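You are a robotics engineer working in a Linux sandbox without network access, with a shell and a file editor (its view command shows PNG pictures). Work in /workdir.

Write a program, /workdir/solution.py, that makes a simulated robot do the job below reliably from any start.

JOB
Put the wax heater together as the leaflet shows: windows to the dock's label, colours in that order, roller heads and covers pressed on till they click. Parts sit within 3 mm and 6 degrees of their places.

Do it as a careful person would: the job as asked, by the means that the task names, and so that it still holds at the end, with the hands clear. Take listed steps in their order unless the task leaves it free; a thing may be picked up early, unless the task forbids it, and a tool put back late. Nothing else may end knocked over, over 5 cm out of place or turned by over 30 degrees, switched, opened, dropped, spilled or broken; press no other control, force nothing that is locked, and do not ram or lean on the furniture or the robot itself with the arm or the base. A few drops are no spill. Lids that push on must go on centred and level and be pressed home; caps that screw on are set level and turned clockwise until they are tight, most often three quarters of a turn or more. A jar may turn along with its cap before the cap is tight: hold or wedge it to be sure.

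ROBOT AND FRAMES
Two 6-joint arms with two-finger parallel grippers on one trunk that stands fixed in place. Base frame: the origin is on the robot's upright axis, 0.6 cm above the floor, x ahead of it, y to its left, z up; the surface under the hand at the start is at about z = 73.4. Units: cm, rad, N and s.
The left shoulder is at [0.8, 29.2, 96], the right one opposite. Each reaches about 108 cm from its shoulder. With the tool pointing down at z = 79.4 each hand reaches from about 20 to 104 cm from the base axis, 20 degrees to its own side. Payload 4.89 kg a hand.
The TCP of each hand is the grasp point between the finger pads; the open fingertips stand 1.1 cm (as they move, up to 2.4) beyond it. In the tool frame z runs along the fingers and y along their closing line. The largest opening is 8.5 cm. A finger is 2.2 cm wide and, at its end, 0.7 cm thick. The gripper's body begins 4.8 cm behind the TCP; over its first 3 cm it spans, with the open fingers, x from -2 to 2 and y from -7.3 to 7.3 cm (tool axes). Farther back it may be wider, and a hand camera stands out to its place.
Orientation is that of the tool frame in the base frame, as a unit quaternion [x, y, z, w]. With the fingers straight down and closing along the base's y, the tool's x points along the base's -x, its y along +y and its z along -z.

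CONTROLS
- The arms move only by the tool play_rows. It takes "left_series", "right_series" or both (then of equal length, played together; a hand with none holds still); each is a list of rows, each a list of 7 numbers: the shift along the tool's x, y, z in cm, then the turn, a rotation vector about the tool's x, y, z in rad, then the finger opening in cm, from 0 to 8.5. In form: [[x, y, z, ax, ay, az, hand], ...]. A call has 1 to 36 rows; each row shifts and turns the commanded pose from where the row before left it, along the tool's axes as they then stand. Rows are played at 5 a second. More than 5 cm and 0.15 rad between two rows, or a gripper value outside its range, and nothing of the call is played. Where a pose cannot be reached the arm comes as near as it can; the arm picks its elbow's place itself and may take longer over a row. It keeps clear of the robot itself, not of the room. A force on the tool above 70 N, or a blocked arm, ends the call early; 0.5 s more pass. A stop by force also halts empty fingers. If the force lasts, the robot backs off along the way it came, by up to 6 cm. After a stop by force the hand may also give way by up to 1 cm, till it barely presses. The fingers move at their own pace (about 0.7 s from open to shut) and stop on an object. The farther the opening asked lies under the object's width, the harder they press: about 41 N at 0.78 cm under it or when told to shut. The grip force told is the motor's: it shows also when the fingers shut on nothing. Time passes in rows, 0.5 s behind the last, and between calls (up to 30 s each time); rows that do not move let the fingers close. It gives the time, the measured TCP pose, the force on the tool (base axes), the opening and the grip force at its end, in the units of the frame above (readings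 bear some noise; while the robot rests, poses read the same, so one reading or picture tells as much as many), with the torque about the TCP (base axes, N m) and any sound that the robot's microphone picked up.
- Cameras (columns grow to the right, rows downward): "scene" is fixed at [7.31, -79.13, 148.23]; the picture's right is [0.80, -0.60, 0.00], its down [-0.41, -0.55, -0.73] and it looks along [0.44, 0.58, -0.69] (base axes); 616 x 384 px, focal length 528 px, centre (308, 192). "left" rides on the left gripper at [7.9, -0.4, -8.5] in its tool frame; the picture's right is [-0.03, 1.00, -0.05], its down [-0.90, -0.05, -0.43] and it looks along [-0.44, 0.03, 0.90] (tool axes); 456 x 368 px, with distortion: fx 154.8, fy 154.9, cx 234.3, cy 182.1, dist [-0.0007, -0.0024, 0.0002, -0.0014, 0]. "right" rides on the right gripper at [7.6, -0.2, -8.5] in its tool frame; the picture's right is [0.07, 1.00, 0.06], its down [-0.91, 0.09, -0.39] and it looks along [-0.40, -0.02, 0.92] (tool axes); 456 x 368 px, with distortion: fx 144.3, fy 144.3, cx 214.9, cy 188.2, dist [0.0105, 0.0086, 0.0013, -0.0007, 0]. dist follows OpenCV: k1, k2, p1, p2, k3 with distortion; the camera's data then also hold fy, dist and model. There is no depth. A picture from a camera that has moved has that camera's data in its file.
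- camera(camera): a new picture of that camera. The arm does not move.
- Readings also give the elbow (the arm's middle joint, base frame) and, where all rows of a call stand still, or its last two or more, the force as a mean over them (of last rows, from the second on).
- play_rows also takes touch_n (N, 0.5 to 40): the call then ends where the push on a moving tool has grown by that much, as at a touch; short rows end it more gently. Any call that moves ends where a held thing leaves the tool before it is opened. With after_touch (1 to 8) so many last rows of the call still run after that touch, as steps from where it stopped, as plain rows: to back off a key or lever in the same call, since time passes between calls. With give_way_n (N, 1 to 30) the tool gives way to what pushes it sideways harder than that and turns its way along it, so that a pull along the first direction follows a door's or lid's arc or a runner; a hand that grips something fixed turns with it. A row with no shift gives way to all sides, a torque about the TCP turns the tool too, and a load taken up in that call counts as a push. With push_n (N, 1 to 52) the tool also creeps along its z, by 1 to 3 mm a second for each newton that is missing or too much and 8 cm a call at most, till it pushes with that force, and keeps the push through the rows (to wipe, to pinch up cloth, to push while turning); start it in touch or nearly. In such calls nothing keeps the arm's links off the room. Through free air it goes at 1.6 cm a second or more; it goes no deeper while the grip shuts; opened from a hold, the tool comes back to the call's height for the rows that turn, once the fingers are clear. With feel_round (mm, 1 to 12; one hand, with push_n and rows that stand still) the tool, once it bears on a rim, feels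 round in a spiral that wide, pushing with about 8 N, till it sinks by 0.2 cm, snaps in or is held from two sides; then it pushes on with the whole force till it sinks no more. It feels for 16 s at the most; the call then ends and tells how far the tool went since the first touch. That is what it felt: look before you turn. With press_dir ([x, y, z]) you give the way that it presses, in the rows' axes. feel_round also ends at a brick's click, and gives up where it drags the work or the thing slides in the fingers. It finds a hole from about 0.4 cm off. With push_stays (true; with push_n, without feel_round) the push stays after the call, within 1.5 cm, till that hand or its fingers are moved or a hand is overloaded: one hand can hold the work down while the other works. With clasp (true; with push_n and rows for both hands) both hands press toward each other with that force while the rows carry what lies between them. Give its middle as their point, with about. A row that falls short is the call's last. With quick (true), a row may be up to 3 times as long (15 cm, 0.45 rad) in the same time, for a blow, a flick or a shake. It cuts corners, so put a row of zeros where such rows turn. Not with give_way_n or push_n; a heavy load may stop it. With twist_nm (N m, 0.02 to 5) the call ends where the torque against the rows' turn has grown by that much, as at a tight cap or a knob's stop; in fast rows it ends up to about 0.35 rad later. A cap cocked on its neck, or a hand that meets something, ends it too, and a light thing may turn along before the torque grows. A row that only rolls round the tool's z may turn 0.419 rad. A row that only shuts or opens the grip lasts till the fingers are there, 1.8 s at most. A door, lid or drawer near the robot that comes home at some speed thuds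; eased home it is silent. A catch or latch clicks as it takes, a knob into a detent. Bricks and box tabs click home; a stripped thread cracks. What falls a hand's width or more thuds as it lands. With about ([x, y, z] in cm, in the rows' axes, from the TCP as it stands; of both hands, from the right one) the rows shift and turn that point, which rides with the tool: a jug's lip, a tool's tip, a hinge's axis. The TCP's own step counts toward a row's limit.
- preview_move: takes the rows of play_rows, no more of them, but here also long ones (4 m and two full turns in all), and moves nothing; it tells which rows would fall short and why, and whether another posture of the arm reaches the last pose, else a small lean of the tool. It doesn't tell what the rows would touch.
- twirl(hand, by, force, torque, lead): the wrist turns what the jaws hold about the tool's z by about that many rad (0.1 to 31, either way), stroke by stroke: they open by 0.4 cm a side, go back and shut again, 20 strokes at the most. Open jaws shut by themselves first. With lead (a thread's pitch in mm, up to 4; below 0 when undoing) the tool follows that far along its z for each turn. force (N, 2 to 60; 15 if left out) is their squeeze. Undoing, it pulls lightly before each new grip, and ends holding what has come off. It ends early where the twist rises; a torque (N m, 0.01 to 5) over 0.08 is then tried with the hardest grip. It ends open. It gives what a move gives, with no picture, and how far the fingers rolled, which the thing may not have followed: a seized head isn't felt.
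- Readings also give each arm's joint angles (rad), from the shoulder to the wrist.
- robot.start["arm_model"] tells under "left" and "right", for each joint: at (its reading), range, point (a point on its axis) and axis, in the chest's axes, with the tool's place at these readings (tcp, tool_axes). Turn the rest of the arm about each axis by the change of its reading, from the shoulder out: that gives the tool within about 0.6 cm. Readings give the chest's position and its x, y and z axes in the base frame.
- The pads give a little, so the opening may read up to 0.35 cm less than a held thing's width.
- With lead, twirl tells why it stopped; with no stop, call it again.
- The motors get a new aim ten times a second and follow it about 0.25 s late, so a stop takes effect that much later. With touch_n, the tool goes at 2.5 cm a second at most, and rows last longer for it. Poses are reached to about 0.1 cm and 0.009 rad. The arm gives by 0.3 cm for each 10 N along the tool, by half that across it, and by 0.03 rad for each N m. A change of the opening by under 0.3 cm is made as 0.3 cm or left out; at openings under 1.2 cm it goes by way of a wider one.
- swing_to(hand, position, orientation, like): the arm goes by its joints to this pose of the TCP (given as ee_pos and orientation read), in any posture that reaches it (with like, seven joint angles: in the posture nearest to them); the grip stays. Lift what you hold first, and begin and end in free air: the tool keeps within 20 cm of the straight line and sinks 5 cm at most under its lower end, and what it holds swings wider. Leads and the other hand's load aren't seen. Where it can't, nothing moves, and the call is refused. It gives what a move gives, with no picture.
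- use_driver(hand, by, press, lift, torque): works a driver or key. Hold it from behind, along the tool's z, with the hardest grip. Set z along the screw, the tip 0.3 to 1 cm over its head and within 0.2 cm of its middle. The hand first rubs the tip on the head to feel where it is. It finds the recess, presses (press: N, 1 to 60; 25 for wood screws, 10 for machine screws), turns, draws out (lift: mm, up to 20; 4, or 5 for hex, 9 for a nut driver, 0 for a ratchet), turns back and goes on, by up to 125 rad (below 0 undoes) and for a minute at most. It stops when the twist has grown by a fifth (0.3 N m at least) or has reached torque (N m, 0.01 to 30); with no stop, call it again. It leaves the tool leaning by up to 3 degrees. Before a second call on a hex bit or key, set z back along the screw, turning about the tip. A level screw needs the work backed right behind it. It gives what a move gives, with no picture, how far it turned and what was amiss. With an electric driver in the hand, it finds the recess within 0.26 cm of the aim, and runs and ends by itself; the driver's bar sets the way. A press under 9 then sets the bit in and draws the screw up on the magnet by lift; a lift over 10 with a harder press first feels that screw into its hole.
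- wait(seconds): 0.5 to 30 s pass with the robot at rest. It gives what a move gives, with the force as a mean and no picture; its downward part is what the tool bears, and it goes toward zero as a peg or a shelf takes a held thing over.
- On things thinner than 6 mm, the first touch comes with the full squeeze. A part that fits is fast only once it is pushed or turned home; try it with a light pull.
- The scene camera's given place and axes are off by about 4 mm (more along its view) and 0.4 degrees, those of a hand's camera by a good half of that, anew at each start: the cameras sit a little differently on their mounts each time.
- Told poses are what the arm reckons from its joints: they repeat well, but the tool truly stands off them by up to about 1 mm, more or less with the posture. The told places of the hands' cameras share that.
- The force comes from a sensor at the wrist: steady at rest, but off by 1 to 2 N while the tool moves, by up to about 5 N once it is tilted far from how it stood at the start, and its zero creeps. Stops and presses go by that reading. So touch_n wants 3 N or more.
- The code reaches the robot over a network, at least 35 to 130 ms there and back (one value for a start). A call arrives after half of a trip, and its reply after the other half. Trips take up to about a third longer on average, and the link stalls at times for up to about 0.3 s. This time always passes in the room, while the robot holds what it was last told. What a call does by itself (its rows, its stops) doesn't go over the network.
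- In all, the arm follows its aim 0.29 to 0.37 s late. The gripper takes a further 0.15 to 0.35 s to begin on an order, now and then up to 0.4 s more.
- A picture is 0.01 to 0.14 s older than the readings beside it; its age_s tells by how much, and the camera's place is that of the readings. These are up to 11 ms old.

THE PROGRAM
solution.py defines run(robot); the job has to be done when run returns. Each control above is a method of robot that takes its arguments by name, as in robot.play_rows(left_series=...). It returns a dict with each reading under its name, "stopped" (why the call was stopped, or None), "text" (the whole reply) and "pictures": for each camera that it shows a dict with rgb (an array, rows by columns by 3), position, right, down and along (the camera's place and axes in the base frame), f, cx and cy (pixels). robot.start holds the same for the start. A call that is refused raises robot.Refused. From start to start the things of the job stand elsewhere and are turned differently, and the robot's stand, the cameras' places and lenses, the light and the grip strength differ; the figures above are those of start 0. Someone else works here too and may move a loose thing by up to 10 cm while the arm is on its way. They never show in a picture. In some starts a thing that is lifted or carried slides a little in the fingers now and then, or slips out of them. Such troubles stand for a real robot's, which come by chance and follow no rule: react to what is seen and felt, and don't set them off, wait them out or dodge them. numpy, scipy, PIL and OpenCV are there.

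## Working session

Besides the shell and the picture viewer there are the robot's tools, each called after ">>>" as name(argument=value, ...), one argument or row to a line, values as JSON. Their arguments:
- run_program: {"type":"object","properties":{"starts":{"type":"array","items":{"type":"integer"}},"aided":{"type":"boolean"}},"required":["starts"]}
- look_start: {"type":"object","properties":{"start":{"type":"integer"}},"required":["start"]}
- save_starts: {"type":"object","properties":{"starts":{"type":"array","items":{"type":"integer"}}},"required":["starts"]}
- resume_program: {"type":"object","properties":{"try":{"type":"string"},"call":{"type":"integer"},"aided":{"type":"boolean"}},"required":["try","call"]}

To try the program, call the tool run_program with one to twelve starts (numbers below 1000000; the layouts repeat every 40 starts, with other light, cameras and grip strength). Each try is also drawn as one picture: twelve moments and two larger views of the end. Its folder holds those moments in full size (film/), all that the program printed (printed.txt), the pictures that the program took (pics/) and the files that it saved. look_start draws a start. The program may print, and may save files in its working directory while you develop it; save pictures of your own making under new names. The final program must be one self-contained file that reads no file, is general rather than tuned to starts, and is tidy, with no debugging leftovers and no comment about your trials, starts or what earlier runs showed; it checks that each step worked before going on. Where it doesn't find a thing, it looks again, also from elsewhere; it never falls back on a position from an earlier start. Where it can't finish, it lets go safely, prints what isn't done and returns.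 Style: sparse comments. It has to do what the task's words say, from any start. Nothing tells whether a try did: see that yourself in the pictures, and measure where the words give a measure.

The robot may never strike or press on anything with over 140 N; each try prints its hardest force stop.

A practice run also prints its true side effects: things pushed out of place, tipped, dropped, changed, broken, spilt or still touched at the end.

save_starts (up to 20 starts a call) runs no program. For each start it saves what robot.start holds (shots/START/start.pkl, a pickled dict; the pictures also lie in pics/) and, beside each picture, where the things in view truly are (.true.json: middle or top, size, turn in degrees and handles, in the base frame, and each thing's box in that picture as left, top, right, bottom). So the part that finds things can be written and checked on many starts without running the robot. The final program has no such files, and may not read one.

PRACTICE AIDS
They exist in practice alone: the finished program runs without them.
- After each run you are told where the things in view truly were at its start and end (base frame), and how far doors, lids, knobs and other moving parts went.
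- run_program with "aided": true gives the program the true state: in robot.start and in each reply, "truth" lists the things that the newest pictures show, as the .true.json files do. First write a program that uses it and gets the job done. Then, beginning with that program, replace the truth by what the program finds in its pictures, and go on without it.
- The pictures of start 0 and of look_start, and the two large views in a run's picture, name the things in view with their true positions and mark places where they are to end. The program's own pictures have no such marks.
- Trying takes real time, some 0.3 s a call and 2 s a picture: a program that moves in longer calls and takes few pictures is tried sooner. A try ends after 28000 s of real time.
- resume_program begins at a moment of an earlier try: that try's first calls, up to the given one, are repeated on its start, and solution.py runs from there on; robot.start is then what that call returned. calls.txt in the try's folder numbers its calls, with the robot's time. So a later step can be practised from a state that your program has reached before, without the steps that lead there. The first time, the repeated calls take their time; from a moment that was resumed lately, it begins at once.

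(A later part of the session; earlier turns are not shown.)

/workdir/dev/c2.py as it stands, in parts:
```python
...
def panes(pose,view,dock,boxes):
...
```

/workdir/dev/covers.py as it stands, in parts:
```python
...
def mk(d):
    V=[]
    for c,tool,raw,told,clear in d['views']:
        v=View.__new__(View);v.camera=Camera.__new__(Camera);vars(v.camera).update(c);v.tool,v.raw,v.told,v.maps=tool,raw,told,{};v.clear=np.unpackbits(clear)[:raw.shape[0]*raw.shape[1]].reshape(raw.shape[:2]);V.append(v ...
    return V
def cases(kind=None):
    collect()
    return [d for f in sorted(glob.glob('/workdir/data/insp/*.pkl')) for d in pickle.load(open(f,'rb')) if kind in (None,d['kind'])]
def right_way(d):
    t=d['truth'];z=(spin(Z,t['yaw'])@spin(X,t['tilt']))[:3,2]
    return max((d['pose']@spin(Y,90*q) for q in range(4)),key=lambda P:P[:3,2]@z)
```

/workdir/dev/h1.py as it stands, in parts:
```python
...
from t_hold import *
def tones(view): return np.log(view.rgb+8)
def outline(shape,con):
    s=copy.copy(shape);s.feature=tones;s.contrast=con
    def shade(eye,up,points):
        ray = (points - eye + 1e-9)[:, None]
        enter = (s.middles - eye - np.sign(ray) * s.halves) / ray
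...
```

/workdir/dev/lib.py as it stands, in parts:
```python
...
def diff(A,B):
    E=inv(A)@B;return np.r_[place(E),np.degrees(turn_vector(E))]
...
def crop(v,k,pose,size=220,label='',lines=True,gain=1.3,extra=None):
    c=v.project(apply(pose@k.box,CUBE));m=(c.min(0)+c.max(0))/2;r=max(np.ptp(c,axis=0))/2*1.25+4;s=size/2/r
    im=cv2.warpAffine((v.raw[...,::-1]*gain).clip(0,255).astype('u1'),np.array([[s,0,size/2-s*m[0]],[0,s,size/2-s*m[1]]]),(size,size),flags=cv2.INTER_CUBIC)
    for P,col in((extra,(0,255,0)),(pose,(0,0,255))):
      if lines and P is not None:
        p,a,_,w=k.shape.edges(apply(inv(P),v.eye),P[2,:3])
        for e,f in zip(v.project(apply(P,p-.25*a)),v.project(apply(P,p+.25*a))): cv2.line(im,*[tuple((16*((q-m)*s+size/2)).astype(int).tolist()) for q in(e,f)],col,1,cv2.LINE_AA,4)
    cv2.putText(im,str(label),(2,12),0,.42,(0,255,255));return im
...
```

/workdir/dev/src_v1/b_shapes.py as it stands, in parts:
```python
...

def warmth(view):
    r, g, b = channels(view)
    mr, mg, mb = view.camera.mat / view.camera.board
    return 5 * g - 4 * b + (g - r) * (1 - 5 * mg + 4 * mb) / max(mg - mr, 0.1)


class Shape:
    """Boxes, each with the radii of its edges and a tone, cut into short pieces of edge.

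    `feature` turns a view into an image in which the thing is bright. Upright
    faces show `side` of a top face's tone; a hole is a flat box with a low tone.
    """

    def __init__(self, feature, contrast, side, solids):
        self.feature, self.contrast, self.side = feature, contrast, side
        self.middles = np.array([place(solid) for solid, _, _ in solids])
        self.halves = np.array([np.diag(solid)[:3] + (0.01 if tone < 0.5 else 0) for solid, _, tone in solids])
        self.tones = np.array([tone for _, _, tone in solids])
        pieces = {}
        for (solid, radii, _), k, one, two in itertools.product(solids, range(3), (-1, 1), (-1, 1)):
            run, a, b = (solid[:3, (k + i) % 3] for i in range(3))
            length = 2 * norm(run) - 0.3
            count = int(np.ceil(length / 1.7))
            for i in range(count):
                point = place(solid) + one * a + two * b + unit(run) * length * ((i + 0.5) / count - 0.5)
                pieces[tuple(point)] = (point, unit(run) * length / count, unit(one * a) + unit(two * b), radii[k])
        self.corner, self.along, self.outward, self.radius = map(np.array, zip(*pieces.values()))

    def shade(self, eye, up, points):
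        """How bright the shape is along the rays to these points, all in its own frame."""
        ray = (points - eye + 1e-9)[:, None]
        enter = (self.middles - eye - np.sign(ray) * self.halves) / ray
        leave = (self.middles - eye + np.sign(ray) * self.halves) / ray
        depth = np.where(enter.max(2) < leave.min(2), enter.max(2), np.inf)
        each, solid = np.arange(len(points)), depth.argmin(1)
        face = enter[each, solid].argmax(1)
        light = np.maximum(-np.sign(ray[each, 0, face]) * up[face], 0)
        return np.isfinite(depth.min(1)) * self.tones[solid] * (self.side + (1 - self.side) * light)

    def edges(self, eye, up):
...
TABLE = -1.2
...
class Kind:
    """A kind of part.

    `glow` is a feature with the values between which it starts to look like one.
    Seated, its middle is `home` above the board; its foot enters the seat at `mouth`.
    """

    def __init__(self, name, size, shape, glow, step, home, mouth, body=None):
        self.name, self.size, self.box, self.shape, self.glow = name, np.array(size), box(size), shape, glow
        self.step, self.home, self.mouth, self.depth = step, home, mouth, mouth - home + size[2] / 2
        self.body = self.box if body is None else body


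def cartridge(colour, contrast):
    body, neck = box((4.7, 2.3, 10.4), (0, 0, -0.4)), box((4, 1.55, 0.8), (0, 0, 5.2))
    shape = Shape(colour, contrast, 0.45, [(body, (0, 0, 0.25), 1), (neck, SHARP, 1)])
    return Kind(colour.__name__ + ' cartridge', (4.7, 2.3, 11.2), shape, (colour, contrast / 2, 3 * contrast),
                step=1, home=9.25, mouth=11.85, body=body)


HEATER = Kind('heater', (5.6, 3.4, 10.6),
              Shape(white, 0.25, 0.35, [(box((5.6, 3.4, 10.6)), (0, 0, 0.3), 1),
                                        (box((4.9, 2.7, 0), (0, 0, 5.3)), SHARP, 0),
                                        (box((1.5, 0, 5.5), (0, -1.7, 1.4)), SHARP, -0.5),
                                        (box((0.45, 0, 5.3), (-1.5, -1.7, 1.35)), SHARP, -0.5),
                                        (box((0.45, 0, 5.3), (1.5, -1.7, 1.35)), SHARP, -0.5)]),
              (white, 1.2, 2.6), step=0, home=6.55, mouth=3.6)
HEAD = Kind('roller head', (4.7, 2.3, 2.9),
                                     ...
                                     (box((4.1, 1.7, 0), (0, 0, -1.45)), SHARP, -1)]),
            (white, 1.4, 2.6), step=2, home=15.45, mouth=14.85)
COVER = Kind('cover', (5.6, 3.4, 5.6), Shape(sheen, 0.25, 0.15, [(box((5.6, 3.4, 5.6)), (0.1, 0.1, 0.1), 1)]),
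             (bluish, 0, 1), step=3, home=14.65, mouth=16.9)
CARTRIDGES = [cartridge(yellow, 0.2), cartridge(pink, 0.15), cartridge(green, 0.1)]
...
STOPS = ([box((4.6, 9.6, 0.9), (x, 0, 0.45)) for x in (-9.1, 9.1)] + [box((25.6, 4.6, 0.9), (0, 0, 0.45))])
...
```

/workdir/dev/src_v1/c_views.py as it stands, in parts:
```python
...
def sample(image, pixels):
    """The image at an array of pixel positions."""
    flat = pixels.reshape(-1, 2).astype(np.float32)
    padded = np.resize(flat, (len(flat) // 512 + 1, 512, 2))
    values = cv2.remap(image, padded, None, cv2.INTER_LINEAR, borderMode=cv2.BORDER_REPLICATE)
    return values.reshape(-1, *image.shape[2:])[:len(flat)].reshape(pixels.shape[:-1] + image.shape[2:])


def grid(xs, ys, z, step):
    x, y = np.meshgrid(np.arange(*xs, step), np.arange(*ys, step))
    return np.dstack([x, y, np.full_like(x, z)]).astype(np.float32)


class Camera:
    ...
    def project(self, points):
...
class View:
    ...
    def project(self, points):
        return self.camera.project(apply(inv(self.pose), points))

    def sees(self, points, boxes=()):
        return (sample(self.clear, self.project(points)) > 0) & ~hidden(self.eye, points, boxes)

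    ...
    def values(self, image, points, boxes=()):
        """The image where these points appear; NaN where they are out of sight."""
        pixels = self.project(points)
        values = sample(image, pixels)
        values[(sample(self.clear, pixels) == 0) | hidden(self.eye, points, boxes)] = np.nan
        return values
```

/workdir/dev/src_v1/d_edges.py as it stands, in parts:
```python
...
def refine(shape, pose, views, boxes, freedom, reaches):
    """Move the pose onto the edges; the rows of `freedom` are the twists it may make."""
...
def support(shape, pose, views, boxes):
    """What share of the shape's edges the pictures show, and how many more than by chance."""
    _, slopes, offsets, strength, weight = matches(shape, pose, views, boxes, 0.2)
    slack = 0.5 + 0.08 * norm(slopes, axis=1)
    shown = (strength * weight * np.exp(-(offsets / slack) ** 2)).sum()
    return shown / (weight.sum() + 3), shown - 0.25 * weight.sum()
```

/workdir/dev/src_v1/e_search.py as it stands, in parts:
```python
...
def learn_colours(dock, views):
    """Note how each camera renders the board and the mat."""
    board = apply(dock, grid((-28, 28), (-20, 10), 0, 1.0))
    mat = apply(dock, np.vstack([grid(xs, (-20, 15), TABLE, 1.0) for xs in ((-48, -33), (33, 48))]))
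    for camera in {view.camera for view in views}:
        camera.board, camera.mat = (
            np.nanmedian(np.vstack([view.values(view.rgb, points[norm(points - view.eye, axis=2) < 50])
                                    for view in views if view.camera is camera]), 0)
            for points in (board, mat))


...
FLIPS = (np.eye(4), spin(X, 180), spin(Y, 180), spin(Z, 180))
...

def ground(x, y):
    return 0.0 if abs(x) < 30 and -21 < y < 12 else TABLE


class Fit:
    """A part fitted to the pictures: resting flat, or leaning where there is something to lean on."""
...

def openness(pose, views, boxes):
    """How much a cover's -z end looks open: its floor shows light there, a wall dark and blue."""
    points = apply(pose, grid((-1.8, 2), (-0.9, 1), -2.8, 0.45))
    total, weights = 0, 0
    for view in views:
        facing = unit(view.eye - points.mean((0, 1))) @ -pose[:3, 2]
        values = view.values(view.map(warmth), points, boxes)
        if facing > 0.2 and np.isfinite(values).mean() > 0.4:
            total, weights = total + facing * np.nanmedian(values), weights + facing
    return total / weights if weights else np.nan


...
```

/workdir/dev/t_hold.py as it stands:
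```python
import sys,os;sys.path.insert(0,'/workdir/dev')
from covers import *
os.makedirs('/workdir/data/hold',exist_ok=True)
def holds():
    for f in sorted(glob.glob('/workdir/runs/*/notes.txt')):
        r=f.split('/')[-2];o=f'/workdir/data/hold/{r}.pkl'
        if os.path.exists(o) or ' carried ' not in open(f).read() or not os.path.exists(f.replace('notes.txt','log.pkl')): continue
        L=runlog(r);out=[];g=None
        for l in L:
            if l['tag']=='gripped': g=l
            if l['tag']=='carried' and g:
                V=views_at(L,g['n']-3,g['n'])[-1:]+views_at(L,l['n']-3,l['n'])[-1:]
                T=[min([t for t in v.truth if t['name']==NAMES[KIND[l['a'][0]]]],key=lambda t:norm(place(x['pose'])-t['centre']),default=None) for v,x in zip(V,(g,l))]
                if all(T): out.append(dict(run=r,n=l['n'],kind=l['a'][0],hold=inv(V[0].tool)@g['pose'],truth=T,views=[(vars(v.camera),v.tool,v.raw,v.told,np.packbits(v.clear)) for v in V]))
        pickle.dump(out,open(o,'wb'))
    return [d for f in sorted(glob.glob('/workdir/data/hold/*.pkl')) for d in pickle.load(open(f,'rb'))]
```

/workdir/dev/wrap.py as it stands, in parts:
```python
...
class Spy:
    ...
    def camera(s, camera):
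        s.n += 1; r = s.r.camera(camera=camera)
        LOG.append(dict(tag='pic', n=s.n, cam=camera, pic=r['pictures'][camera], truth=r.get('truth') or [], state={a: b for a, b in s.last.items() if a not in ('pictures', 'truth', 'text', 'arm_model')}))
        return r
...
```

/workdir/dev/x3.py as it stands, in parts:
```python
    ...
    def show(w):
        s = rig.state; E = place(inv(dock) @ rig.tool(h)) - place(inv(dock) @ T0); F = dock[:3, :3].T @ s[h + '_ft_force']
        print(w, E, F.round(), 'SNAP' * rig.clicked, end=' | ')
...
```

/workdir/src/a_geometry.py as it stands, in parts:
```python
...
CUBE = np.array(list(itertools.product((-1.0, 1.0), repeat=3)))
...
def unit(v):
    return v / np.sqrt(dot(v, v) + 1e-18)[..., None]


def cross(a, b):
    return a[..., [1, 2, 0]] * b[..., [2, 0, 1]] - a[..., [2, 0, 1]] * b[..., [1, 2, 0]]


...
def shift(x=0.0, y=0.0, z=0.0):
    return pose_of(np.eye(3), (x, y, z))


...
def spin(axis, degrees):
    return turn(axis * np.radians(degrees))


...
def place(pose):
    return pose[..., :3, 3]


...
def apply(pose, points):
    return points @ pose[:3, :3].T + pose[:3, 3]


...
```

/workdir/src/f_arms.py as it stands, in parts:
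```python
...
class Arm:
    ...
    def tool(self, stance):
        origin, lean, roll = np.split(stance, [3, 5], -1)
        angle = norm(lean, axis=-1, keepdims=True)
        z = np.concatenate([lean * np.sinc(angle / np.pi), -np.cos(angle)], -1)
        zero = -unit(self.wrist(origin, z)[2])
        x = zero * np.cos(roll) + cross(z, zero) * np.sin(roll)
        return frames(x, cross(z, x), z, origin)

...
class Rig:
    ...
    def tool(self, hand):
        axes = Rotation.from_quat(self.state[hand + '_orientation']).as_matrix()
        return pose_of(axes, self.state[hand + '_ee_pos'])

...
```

```bash
cd /workdir && python3 - <<'E'
p='src/b_shapes.py';s=open(p).read()
a=s.index("def warmth(");b=s.index("class Shape:")
s=s[:a]+'''def tones(view):
    return np.log(view.rgb + 8)


'''+s[b:]
s=s.replace('''    faces show `side` of a top face's tone; a hole is a flat box with a low tone.
''','''    faces show `side` of a top face's tone; a hole is a flat box with a low tone.
    With `tones` as the feature every edge counts, whichever side of it is brighter.
''')
s=s.replace("self.feature, self.contrast, self.side = feature, contrast, side","self.feature, self.contrast, self.side, self.solids = feature, contrast, side, solids")
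s=s.replace('''        light = np.maximum(-np.sign(ray[each, 0, face]) * up[face], 0)
        return np.isfinite(depth.min(1)) * self.tones[solid] * (self.side + (1 - self.side) * light)
''','''        if self.feature is tones:
            return np.isfinite(depth.min(1)) * (1 + 3 * solid + face * (self.tones[solid] == 1))
        light = np.maximum(-np.sign(ray[each, 0, face]) * up[face], 0)
        return np.isfinite(depth.min(1)) * self.tones[solid] * (self.side + (1 - self.side) * light)
''')
s=s.replace('''    Seated, its middle is `home` above the board; its foot enters the seat at `mouth`.
''','''    Seated, its middle is `home` above the board; its foot enters the seat at `mouth`.
    It has to be pushed, by `pushes` in turn, over the last `tight` cm.
''')
s=s.replace("def __init__(self, name, size, shape, glow, step, home, mouth, body=None):","def __init__(self, name, size, shape, glow, step, home, mouth, tight, pushes, body=None):")
s=s.replace('''        self.body = self.box if body is None else body
''','''        self.tight, self.pushes, self.clicks = tight, pushes, step > 1
        self.body = self.box if body is None else body
        self.outline = Shape(tones, 0.15, 0, shape.solids)
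''')
s=s.replace("step=1, home=9.25, mouth=11.85, body=body)","step=1, home=9.25, mouth=11.85, tight=8.2, pushes=(42, 52), body=body)")
s=s.replace("step=0, home=6.55, mouth=3.6)","step=0, home=6.55, mouth=3.6, tight=0.5, pushes=(25,))")
s=s.replace("step=2, home=15.45, mouth=14.85)","step=2, home=15.45, mouth=14.85, tight=0.9, pushes=(32, 44, 52))")
s=s.replace("step=3, home=14.65, mouth=16.9)","step=3, home=14.65, mouth=16.9, tight=0.3, pushes=(30, 42, 52))")
open(p,'w').write(s)

p='src/e_search.py';s=open(p).read()
a=s.index("def openness(")
s=s[:a]+'''def panes(pose, view, dock, boxes):
    """Patches of a cover's picture, each seen through one pair of faces against board or mat.

    Gives near face, far face, whether on the mat, size, brightness and blueness of each.
    """
    eye, half = apply(inv(pose), view.eye), COVER.size / 2
    side = unit(cross(eye, X + 0.3 * Y))
    points = grid((-4.4, 4.4), (-4.4, 4.4), 0, 0.16) @ np.array([side, cross(unit(eye), side), unit(eye)])
    ray = points - eye
    enter, leave = (-np.sign(ray) * half - eye) / ray, (np.sign(ray) * half - eye) / ray
    near = ((np.arange(3) + 3 * (ray < 0)) * (enter == enter.max(2, keepdims=True))).max(2)
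    far = ((np.arange(3) + 3 * (ray > 0)) * (leave == leave.min(2, keepdims=True))).max(2)
    start, ray = apply(inv(dock), view.eye), ray @ (inv(dock) @ pose)[:3, :3].T
    high, low = (start - ray * (start[2] - level) / ray[..., 2:] for level in (0, TABLE))
    on_mat = ~over_board(high) & ~over_board(low) & (abs(low[..., 0]) < 50) & (low[..., 1] > -23.5)
    plain = (enter.max(2) < leave.min(2)) & (over_board(high) | on_mat) & view.sees(apply(dock, high + 0.1 * Z), boxes)
    labels = np.where(plain, 1 + near + 6 * far + 36 * on_mat, 0).astype(np.uint8)
    labels[cv2.erode(labels, None) != cv2.dilate(labels, None)] = 0
    _, g, b = np.moveaxis(np.log(sample(view.rgb, view.project(apply(pose, points))) / view.camera.board), 2, 0)
    patches = (labels == label for label in np.unique(labels) if label)
    return np.reshape([(near[at][0], far[at][0], on_mat[at][0], at.sum(), np.percentile(g[at], 30), np.median((b - g)[at]))
                       for at in patches if at.sum() > 8], (-1, 6))


def open_ends(pose, view, dock, boxes):
    """How well a picture fits a cover in this pose and in its next three quarter turns about y."""
    patches = panes(pose, view, dock, boxes)
    near, far, on_mat = patches[:, :3].T.astype(int)
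    weight = np.sqrt(np.minimum(patches[:, 3] / 60, 1))
    related = ((near == near[:, None]) | (far == far[:, None])) & (on_mat == on_mat[:, None])
    facing_up, scores = np.r_[-pose[2, :3], pose[2, :3]], []
    for open_face in (2, 0, 5, 3):
        colour = np.where(on_mat[:, None], (view.camera.mat / view.camera.board)[1:], 1)
        for face, light, gloss in ((far, -facing_up[far], (0.29, 0.26)), (near, facing_up[near], (0.45, 0.47))):
            walled = colour * (0.51, 0.576) + (0.3, 0.275) + np.outer(np.maximum(light, 0), gloss)
            colour = np.where((face == open_face)[:, None], colour, walled)
        misfit = (patches[:, 4:] - np.log(colour) @ [[1, -1], [0, 1]]) / (0.2, 0.03)
        agreement = (1 / (1 + (misfit[:, None] - misfit) ** 2)).sum(2)
        scores.append((related * np.minimum(weight, weight[:, None]) * agreement).sum() / 2)
    return scores


def examine(kind, pose, dock, views, others):
    """Fit a part and tell which way round it is; gives the fit and how clear that is (1 is enough)."""
    fit = Fit(kind, pose, dock, views, others)
    if kind is COVER:
        scores = np.sum([open_ends(fit.pose, view, dock, [*fit.boxes, *dock @ STOPS]) for view in views], 0)
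        fit.pose = fit.pose @ spin(Y, 90 * scores.argmax())
        return fit, np.diff(np.sort(scores))[-1]
    flips = FLIPS[1:] if kind is HEATER else FLIPS[1:2]
    fits = sorted([fit] + [Fit(kind, fit.pose @ flip, dock, views, others) for flip in flips],
                  key=lambda option: -option.evidence)
    return fits[0], 10 * (1 - fits[1].evidence / max(fits[0].evidence, 1))


def fit_in_hand(kind, view, hold):
    """Where a part sits in the tool's frame, at or near `hold`, and what share of its edges show."""
    view.clear[:] = 1
    freedom = np.diag([0.3, 0.05, 0.3, 0, 0.02, 0])[[0, 1, 2, 4]] @ np.kron(np.eye(2), view.tool[:3, :3].T)
    fits = []
    for slide, angle in [(0, 0), *itertools.product((0.4, 0.8, 1.2), np.arange(0.3, 6.2, 0.63))]:
        start = view.tool @ shift(slide * np.sin(angle), 0, slide * np.cos(angle)) @ hold
        pose = refine(kind.outline, start, [view], (), freedom, (0.3, 0.2, 0.15))
        share, _ = support(kind.outline, pose, [view], ())
        fits.append((share - 0.05 * (slide + (slide > 0)), share, inv(view.tool) @ pose))
    _, share, hold = max(fits, key=lambda fit: fit[0])
    return hold, share
'''
s=s.replace('''def ground(x, y):
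    return 0.0 if abs(x) < 30 and -21 < y < 12 else TABLE
''','''def over_board(points):
    return (abs(points[..., 0]) < 30) & (abs(points[..., 1] + 4.5) < 16.5)


def ground(x, y):
    return 0.0 if over_board(np.array([x, y])) else TABLE
''')
s=s.replace('''        camera.board, camera.mat = (
            np.nanmedian(np.vstack([view.values(view.rgb, points[norm(points - view.eye, axis=2) < 50])
                                    for view in views if view.camera is camera]), 0)
            for points in (board, mat))
''','''        own = [view for view in views if view.camera is camera]
        camera.board, camera.mat = (
            np.ma.median(np.ma.masked_invalid(np.vstack([view.values(view.rgb, points[norm(points - view.eye, axis=2) < 50])
                                                         for view in own])), 0).filled(np.median(own[0].raw))
            for points in (board, mat))
''')
open(p,'w').write(s)
E
cat > /tmp/t.py <<'E'
import sys;sys.path.insert(0,'dev')
from t_hold import *
M=[]
for d in cases('cover'):
    if d['share']>.3 and norm(place(d['pose'])-d['truth']['centre'])<.5:
        P=right_way(d);f,m=examine(COVER,d['before'],d['dock'],mk(d),d['others']);M.append(m*(1 if f.pose[:3,2]@P[:3,2]>.9 else -1))
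print(np.sort(M))
for k in KIND: print(k,np.sort([d['margin'] for d in cases(k) if d['share']>.3])[:6])
E={}
for d in holds():
    k=KIND[d['kind']];V=mk(d);H=d['hold'];a,sa=fit_in_hand(k,V[0],H);b,sb=fit_in_hand(k,V[1],a)
    tr=[apply(inv(v.tool),np.array(t['centre']))-place(H) for v,t in zip(V,d['truth'])]
    mv=lambda a,b:norm(apply(a@k.box,CUBE)-apply(b@k.box,CUBE),axis=1).max()
    if norm(tr[1]-tr[0])>.17 or mv(a,b)>.3 or mv(a,H)>.45: print(d['run'],d['n'],d['kind'],'true',tr[1]-tr[0],'est',place(a)-place(H),place(b)-place(a),np.array([mv(a,H),mv(a,b),sa,sb]))
    else: E.setdefault(d['kind'][-6:],[]).append([mv(a,H),mv(a,b),sa,sb])
for k,e in E.items(): print(k,len(e),np.min(e,0),np.median(e,0),np.max(e,0))
E
OPENBLAS_NUM_THREADS=1 python3 /tmp/t.py
```

```text
[-4.37  0.98  1.13  2.    2.06  2.08  2.27  2.27  2.27  2.32  2.33  2.47  2.52  2.66  2.67  2.7   2.73  2.79  2.8   2.8   2.91  3.09  3.41  4.47  4.92  4.92  5.07  5.23
  5.59  5.61  5.69  5.71  5.75  6.    6.05  6.38  6.68  6.98  7.02  7.04  7.45  7.73  7.98  8.56  9.04  9.54  9.81 10.5  10.77]
heater [0.18 0.19 0.19 0.19 0.19 0.2 ]
roller head [0.5  0.64 0.7  0.7  0.72 0.74]
cover [0.   0.   0.   0.01 0.01 0.02]
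yellow cartridge [0.61 0.72 0.84 0.86 0.9 ]
pink cartridge [0.72 0.77 0.77 0.83 0.86]
green cartridge [0.72 0.74 0.76 0.83 0.86]
011_start0 161 pink cartridge true [-0.03 -0.05 -3.46] est [ 0.15 -0.02 -0.09] [-0.05  0.03 -0.13] [0.24 0.18 0.64 0.37]
011_start0 254 roller head true [ 0.99  0.02 -1.14] est [-0.46  0.04  0.51] [ 0.23 -0.05 -0.33] [0.74 0.49 0.73 0.59]
011_start15 486 roller head true [-0.12  0.    0.2 ] est [ 0.06  0.03 -0.09] [ 0.01  0.02 -0.03] [0.15 0.11 0.73 0.6 ]
011_start15 531 roller head true [-0.07 -0.03 -0.01] est [-0.12 -0.04  0.04] [-0.36  0.03  0.63] [0.17 0.75 0.81 0.66]
011_start15 557 cover true [0.07 0.02 0.64] est [ 0.    0.05 -0.01] [ 0.05 -0.07  0.56] [0.05 0.71 0.76 0.69]
013_start0 160 yellow cartridge true [-0.14  0.   -0.04] est [-0.07 -0.01  0.04] [-0.17 -0.02  0.2 ] [0.1  0.31 0.73 0.74]
013_start0 209 roller head true [ 0.01 -0.   -0.01] est [-0.24  0.02  0.25] [ 0.36 -0.06 -0.46] [0.38 0.61 0.73 0.68]
013_start0 304 cover true [ 0.   -0.01  0.05] est [ 0.01 -0.04  0.01] [ 0.04 -0.02  0.29] [0.12 0.35 0.64 0.69]
013_start6 192 green cartridge true [-0.05  0.02 -0.01] est [0.01 0.02 0.13] [-0.27 -0.    0.12] [0.21 0.33 0.68 0.79]
013_start6 266 roller head true [0.11 0.15 0.14] est [-0.18 -0.05  0.14] [ 0.34 -0.01 -0.45] [0.26 0.6  0.66 0.79]
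013_start6 397 cover true [-0.03 -0.06  0.18] est [-0.06 -0.04  0.02] [ 0.06 -0.02 -0.03] [0.1  0.09 0.77 0.66]
013_start8 83 cover true [ 0.04 -0.06  0.65] est [-0.16  0.03  0.04] [0.11 0.02 0.49] [0.2  0.57 0.67 0.7 ]
013_start8 330 roller head true [-0.03  0.02 -0.01] est [-0.49 -0.09  0.46] [ 0.05 -0.   -0.02] [0.68 0.06 0.76 0.73]
013_start8 350 roller head true [-0.01 -0.01 -0.05] est [ 0.43 -0.08 -0.45] [-0.1  -0.03  0.08] [0.68 0.14 0.7  0.72]
013_start8 392 roller head true [-0.01  0.11 -0.02] est [-0.5  -0.1   0.46] [-0.    0.03  0.02] [0.71 0.03 0.76 0.74]
013_start8 412 roller head true [ 0.    0.01 -0.05] est [ 0.31 -0.07 -0.29] [ 0.09 -0.07 -0.14] [0.48 0.18 0.72 0.73]
013_start8 491 roller head true [ 0.01  0.07 -0.07] est [-0.24  0.01  0.2 ] [ 0.24 -0.02 -0.36] [0.31 0.47 0.71 0.76]
heater 17 [0.03 0.02 0.74 0.74] [0.11 0.08 0.8  0.77] [0.19 0.21 0.87 0.84]
tridge 11 [0.05 0.1  0.64 0.69] [0.16 0.18 0.75 0.76] [0.33 0.27 0.8  0.82]
r head 18 [0.03 0.05 0.6  0.56] [0.18 0.12 0.73 0.69] [0.32 0.3  0.81 0.81]
cover 39 [0.02 0.01 0.63 0.62] [0.1  0.08 0.69 0.69] [0.33 0.25 0.78 0.75]
```

```bash
cd /workdir && cat > /tmp/t.py <<'E'
import sys;sys.path.insert(0,'dev')
from t_hold import *
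I=[]
for d in cases('cover'):
    if d['share']>.3 and norm(place(d['pose'])-d['truth']['centre'])<.5:
        P=right_way(d);V=mk(d);f,m=examine(COVER,d['before'],d['dock'],V,d['others'])
        if f.pose[:3,2]@P[:3,2]<.9 or m<1.2:
            print(d['run'],d['n'],m,f.share,d['truth'],P[:3,2],f.pose[:3,2],np.array([open_ends(P,v,d['dock'],f.boxes) for v in V]))
            I+=[crop(v,COVER,P,260,lines=False,gain=1.8) for v in (V+V)[:4]]
cv2.imwrite('/tmp/m.png',np.vstack([np.hstack(I[i:i+4]) for i in range(0,len(I),4)]))
E
OPENBLAS_NUM_THREADS=1 python3 /tmp/t.py
```

```text
011_start0 375 1.1301516883965093 0.4878774082949717 {'name': 'dust cover', 'centre': [32.1, -37.1, 75.9], 'size': [5.6, 3.4, 5.6], 'yaw': 177.0, 'tilt': 72, 'foot_top_z': [73.4, 78.4]} [0.05 0.95 0.3 ] [0.05 0.95 0.3 ] [[14.64 12.2  11.54 12.43]
 [14.58 13.37 12.18 15.46]
 [10.62  9.25 10.62 10.62]]
011_start15 670 4.3665605700271755 0.5178222436946666 {'name': 'dust cover', 'centre': [34.8, -0.8, 77.8], 'size': [5.6, 3.4, 5.6], 'yaw': -136.0, 'tilt': 90, 'foot_top_z': [76.1, 79.5]} [-0.7   0.71  0.  ] [ 0.7  -0.71 -0.  ] [[15.87 15.66 15.45 15.57]
 [17.42 16.36 20.45 17.44]
 [17.7  16.63 17.62 16.2 ]
 [13.56 14.66 15.17 13.73]]
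013_start0 271 0.9760243241996989 0.4532914389325403 {'name': 'dust cover', 'centre': [32.1, -37.0, 75.9], 'size': [5.6, 3.4, 5.6], 'yaw': 177.0, 'tilt': 72, 'foot_top_z': [73.4, 78.4]} [0.06 0.95 0.31] [0.06 0.95 0.31] [[14.38 12.58 11.23 12.35]
 [15.9  14.6  13.2  17.14]
 [10.48  9.41 10.73 10.48]]
```

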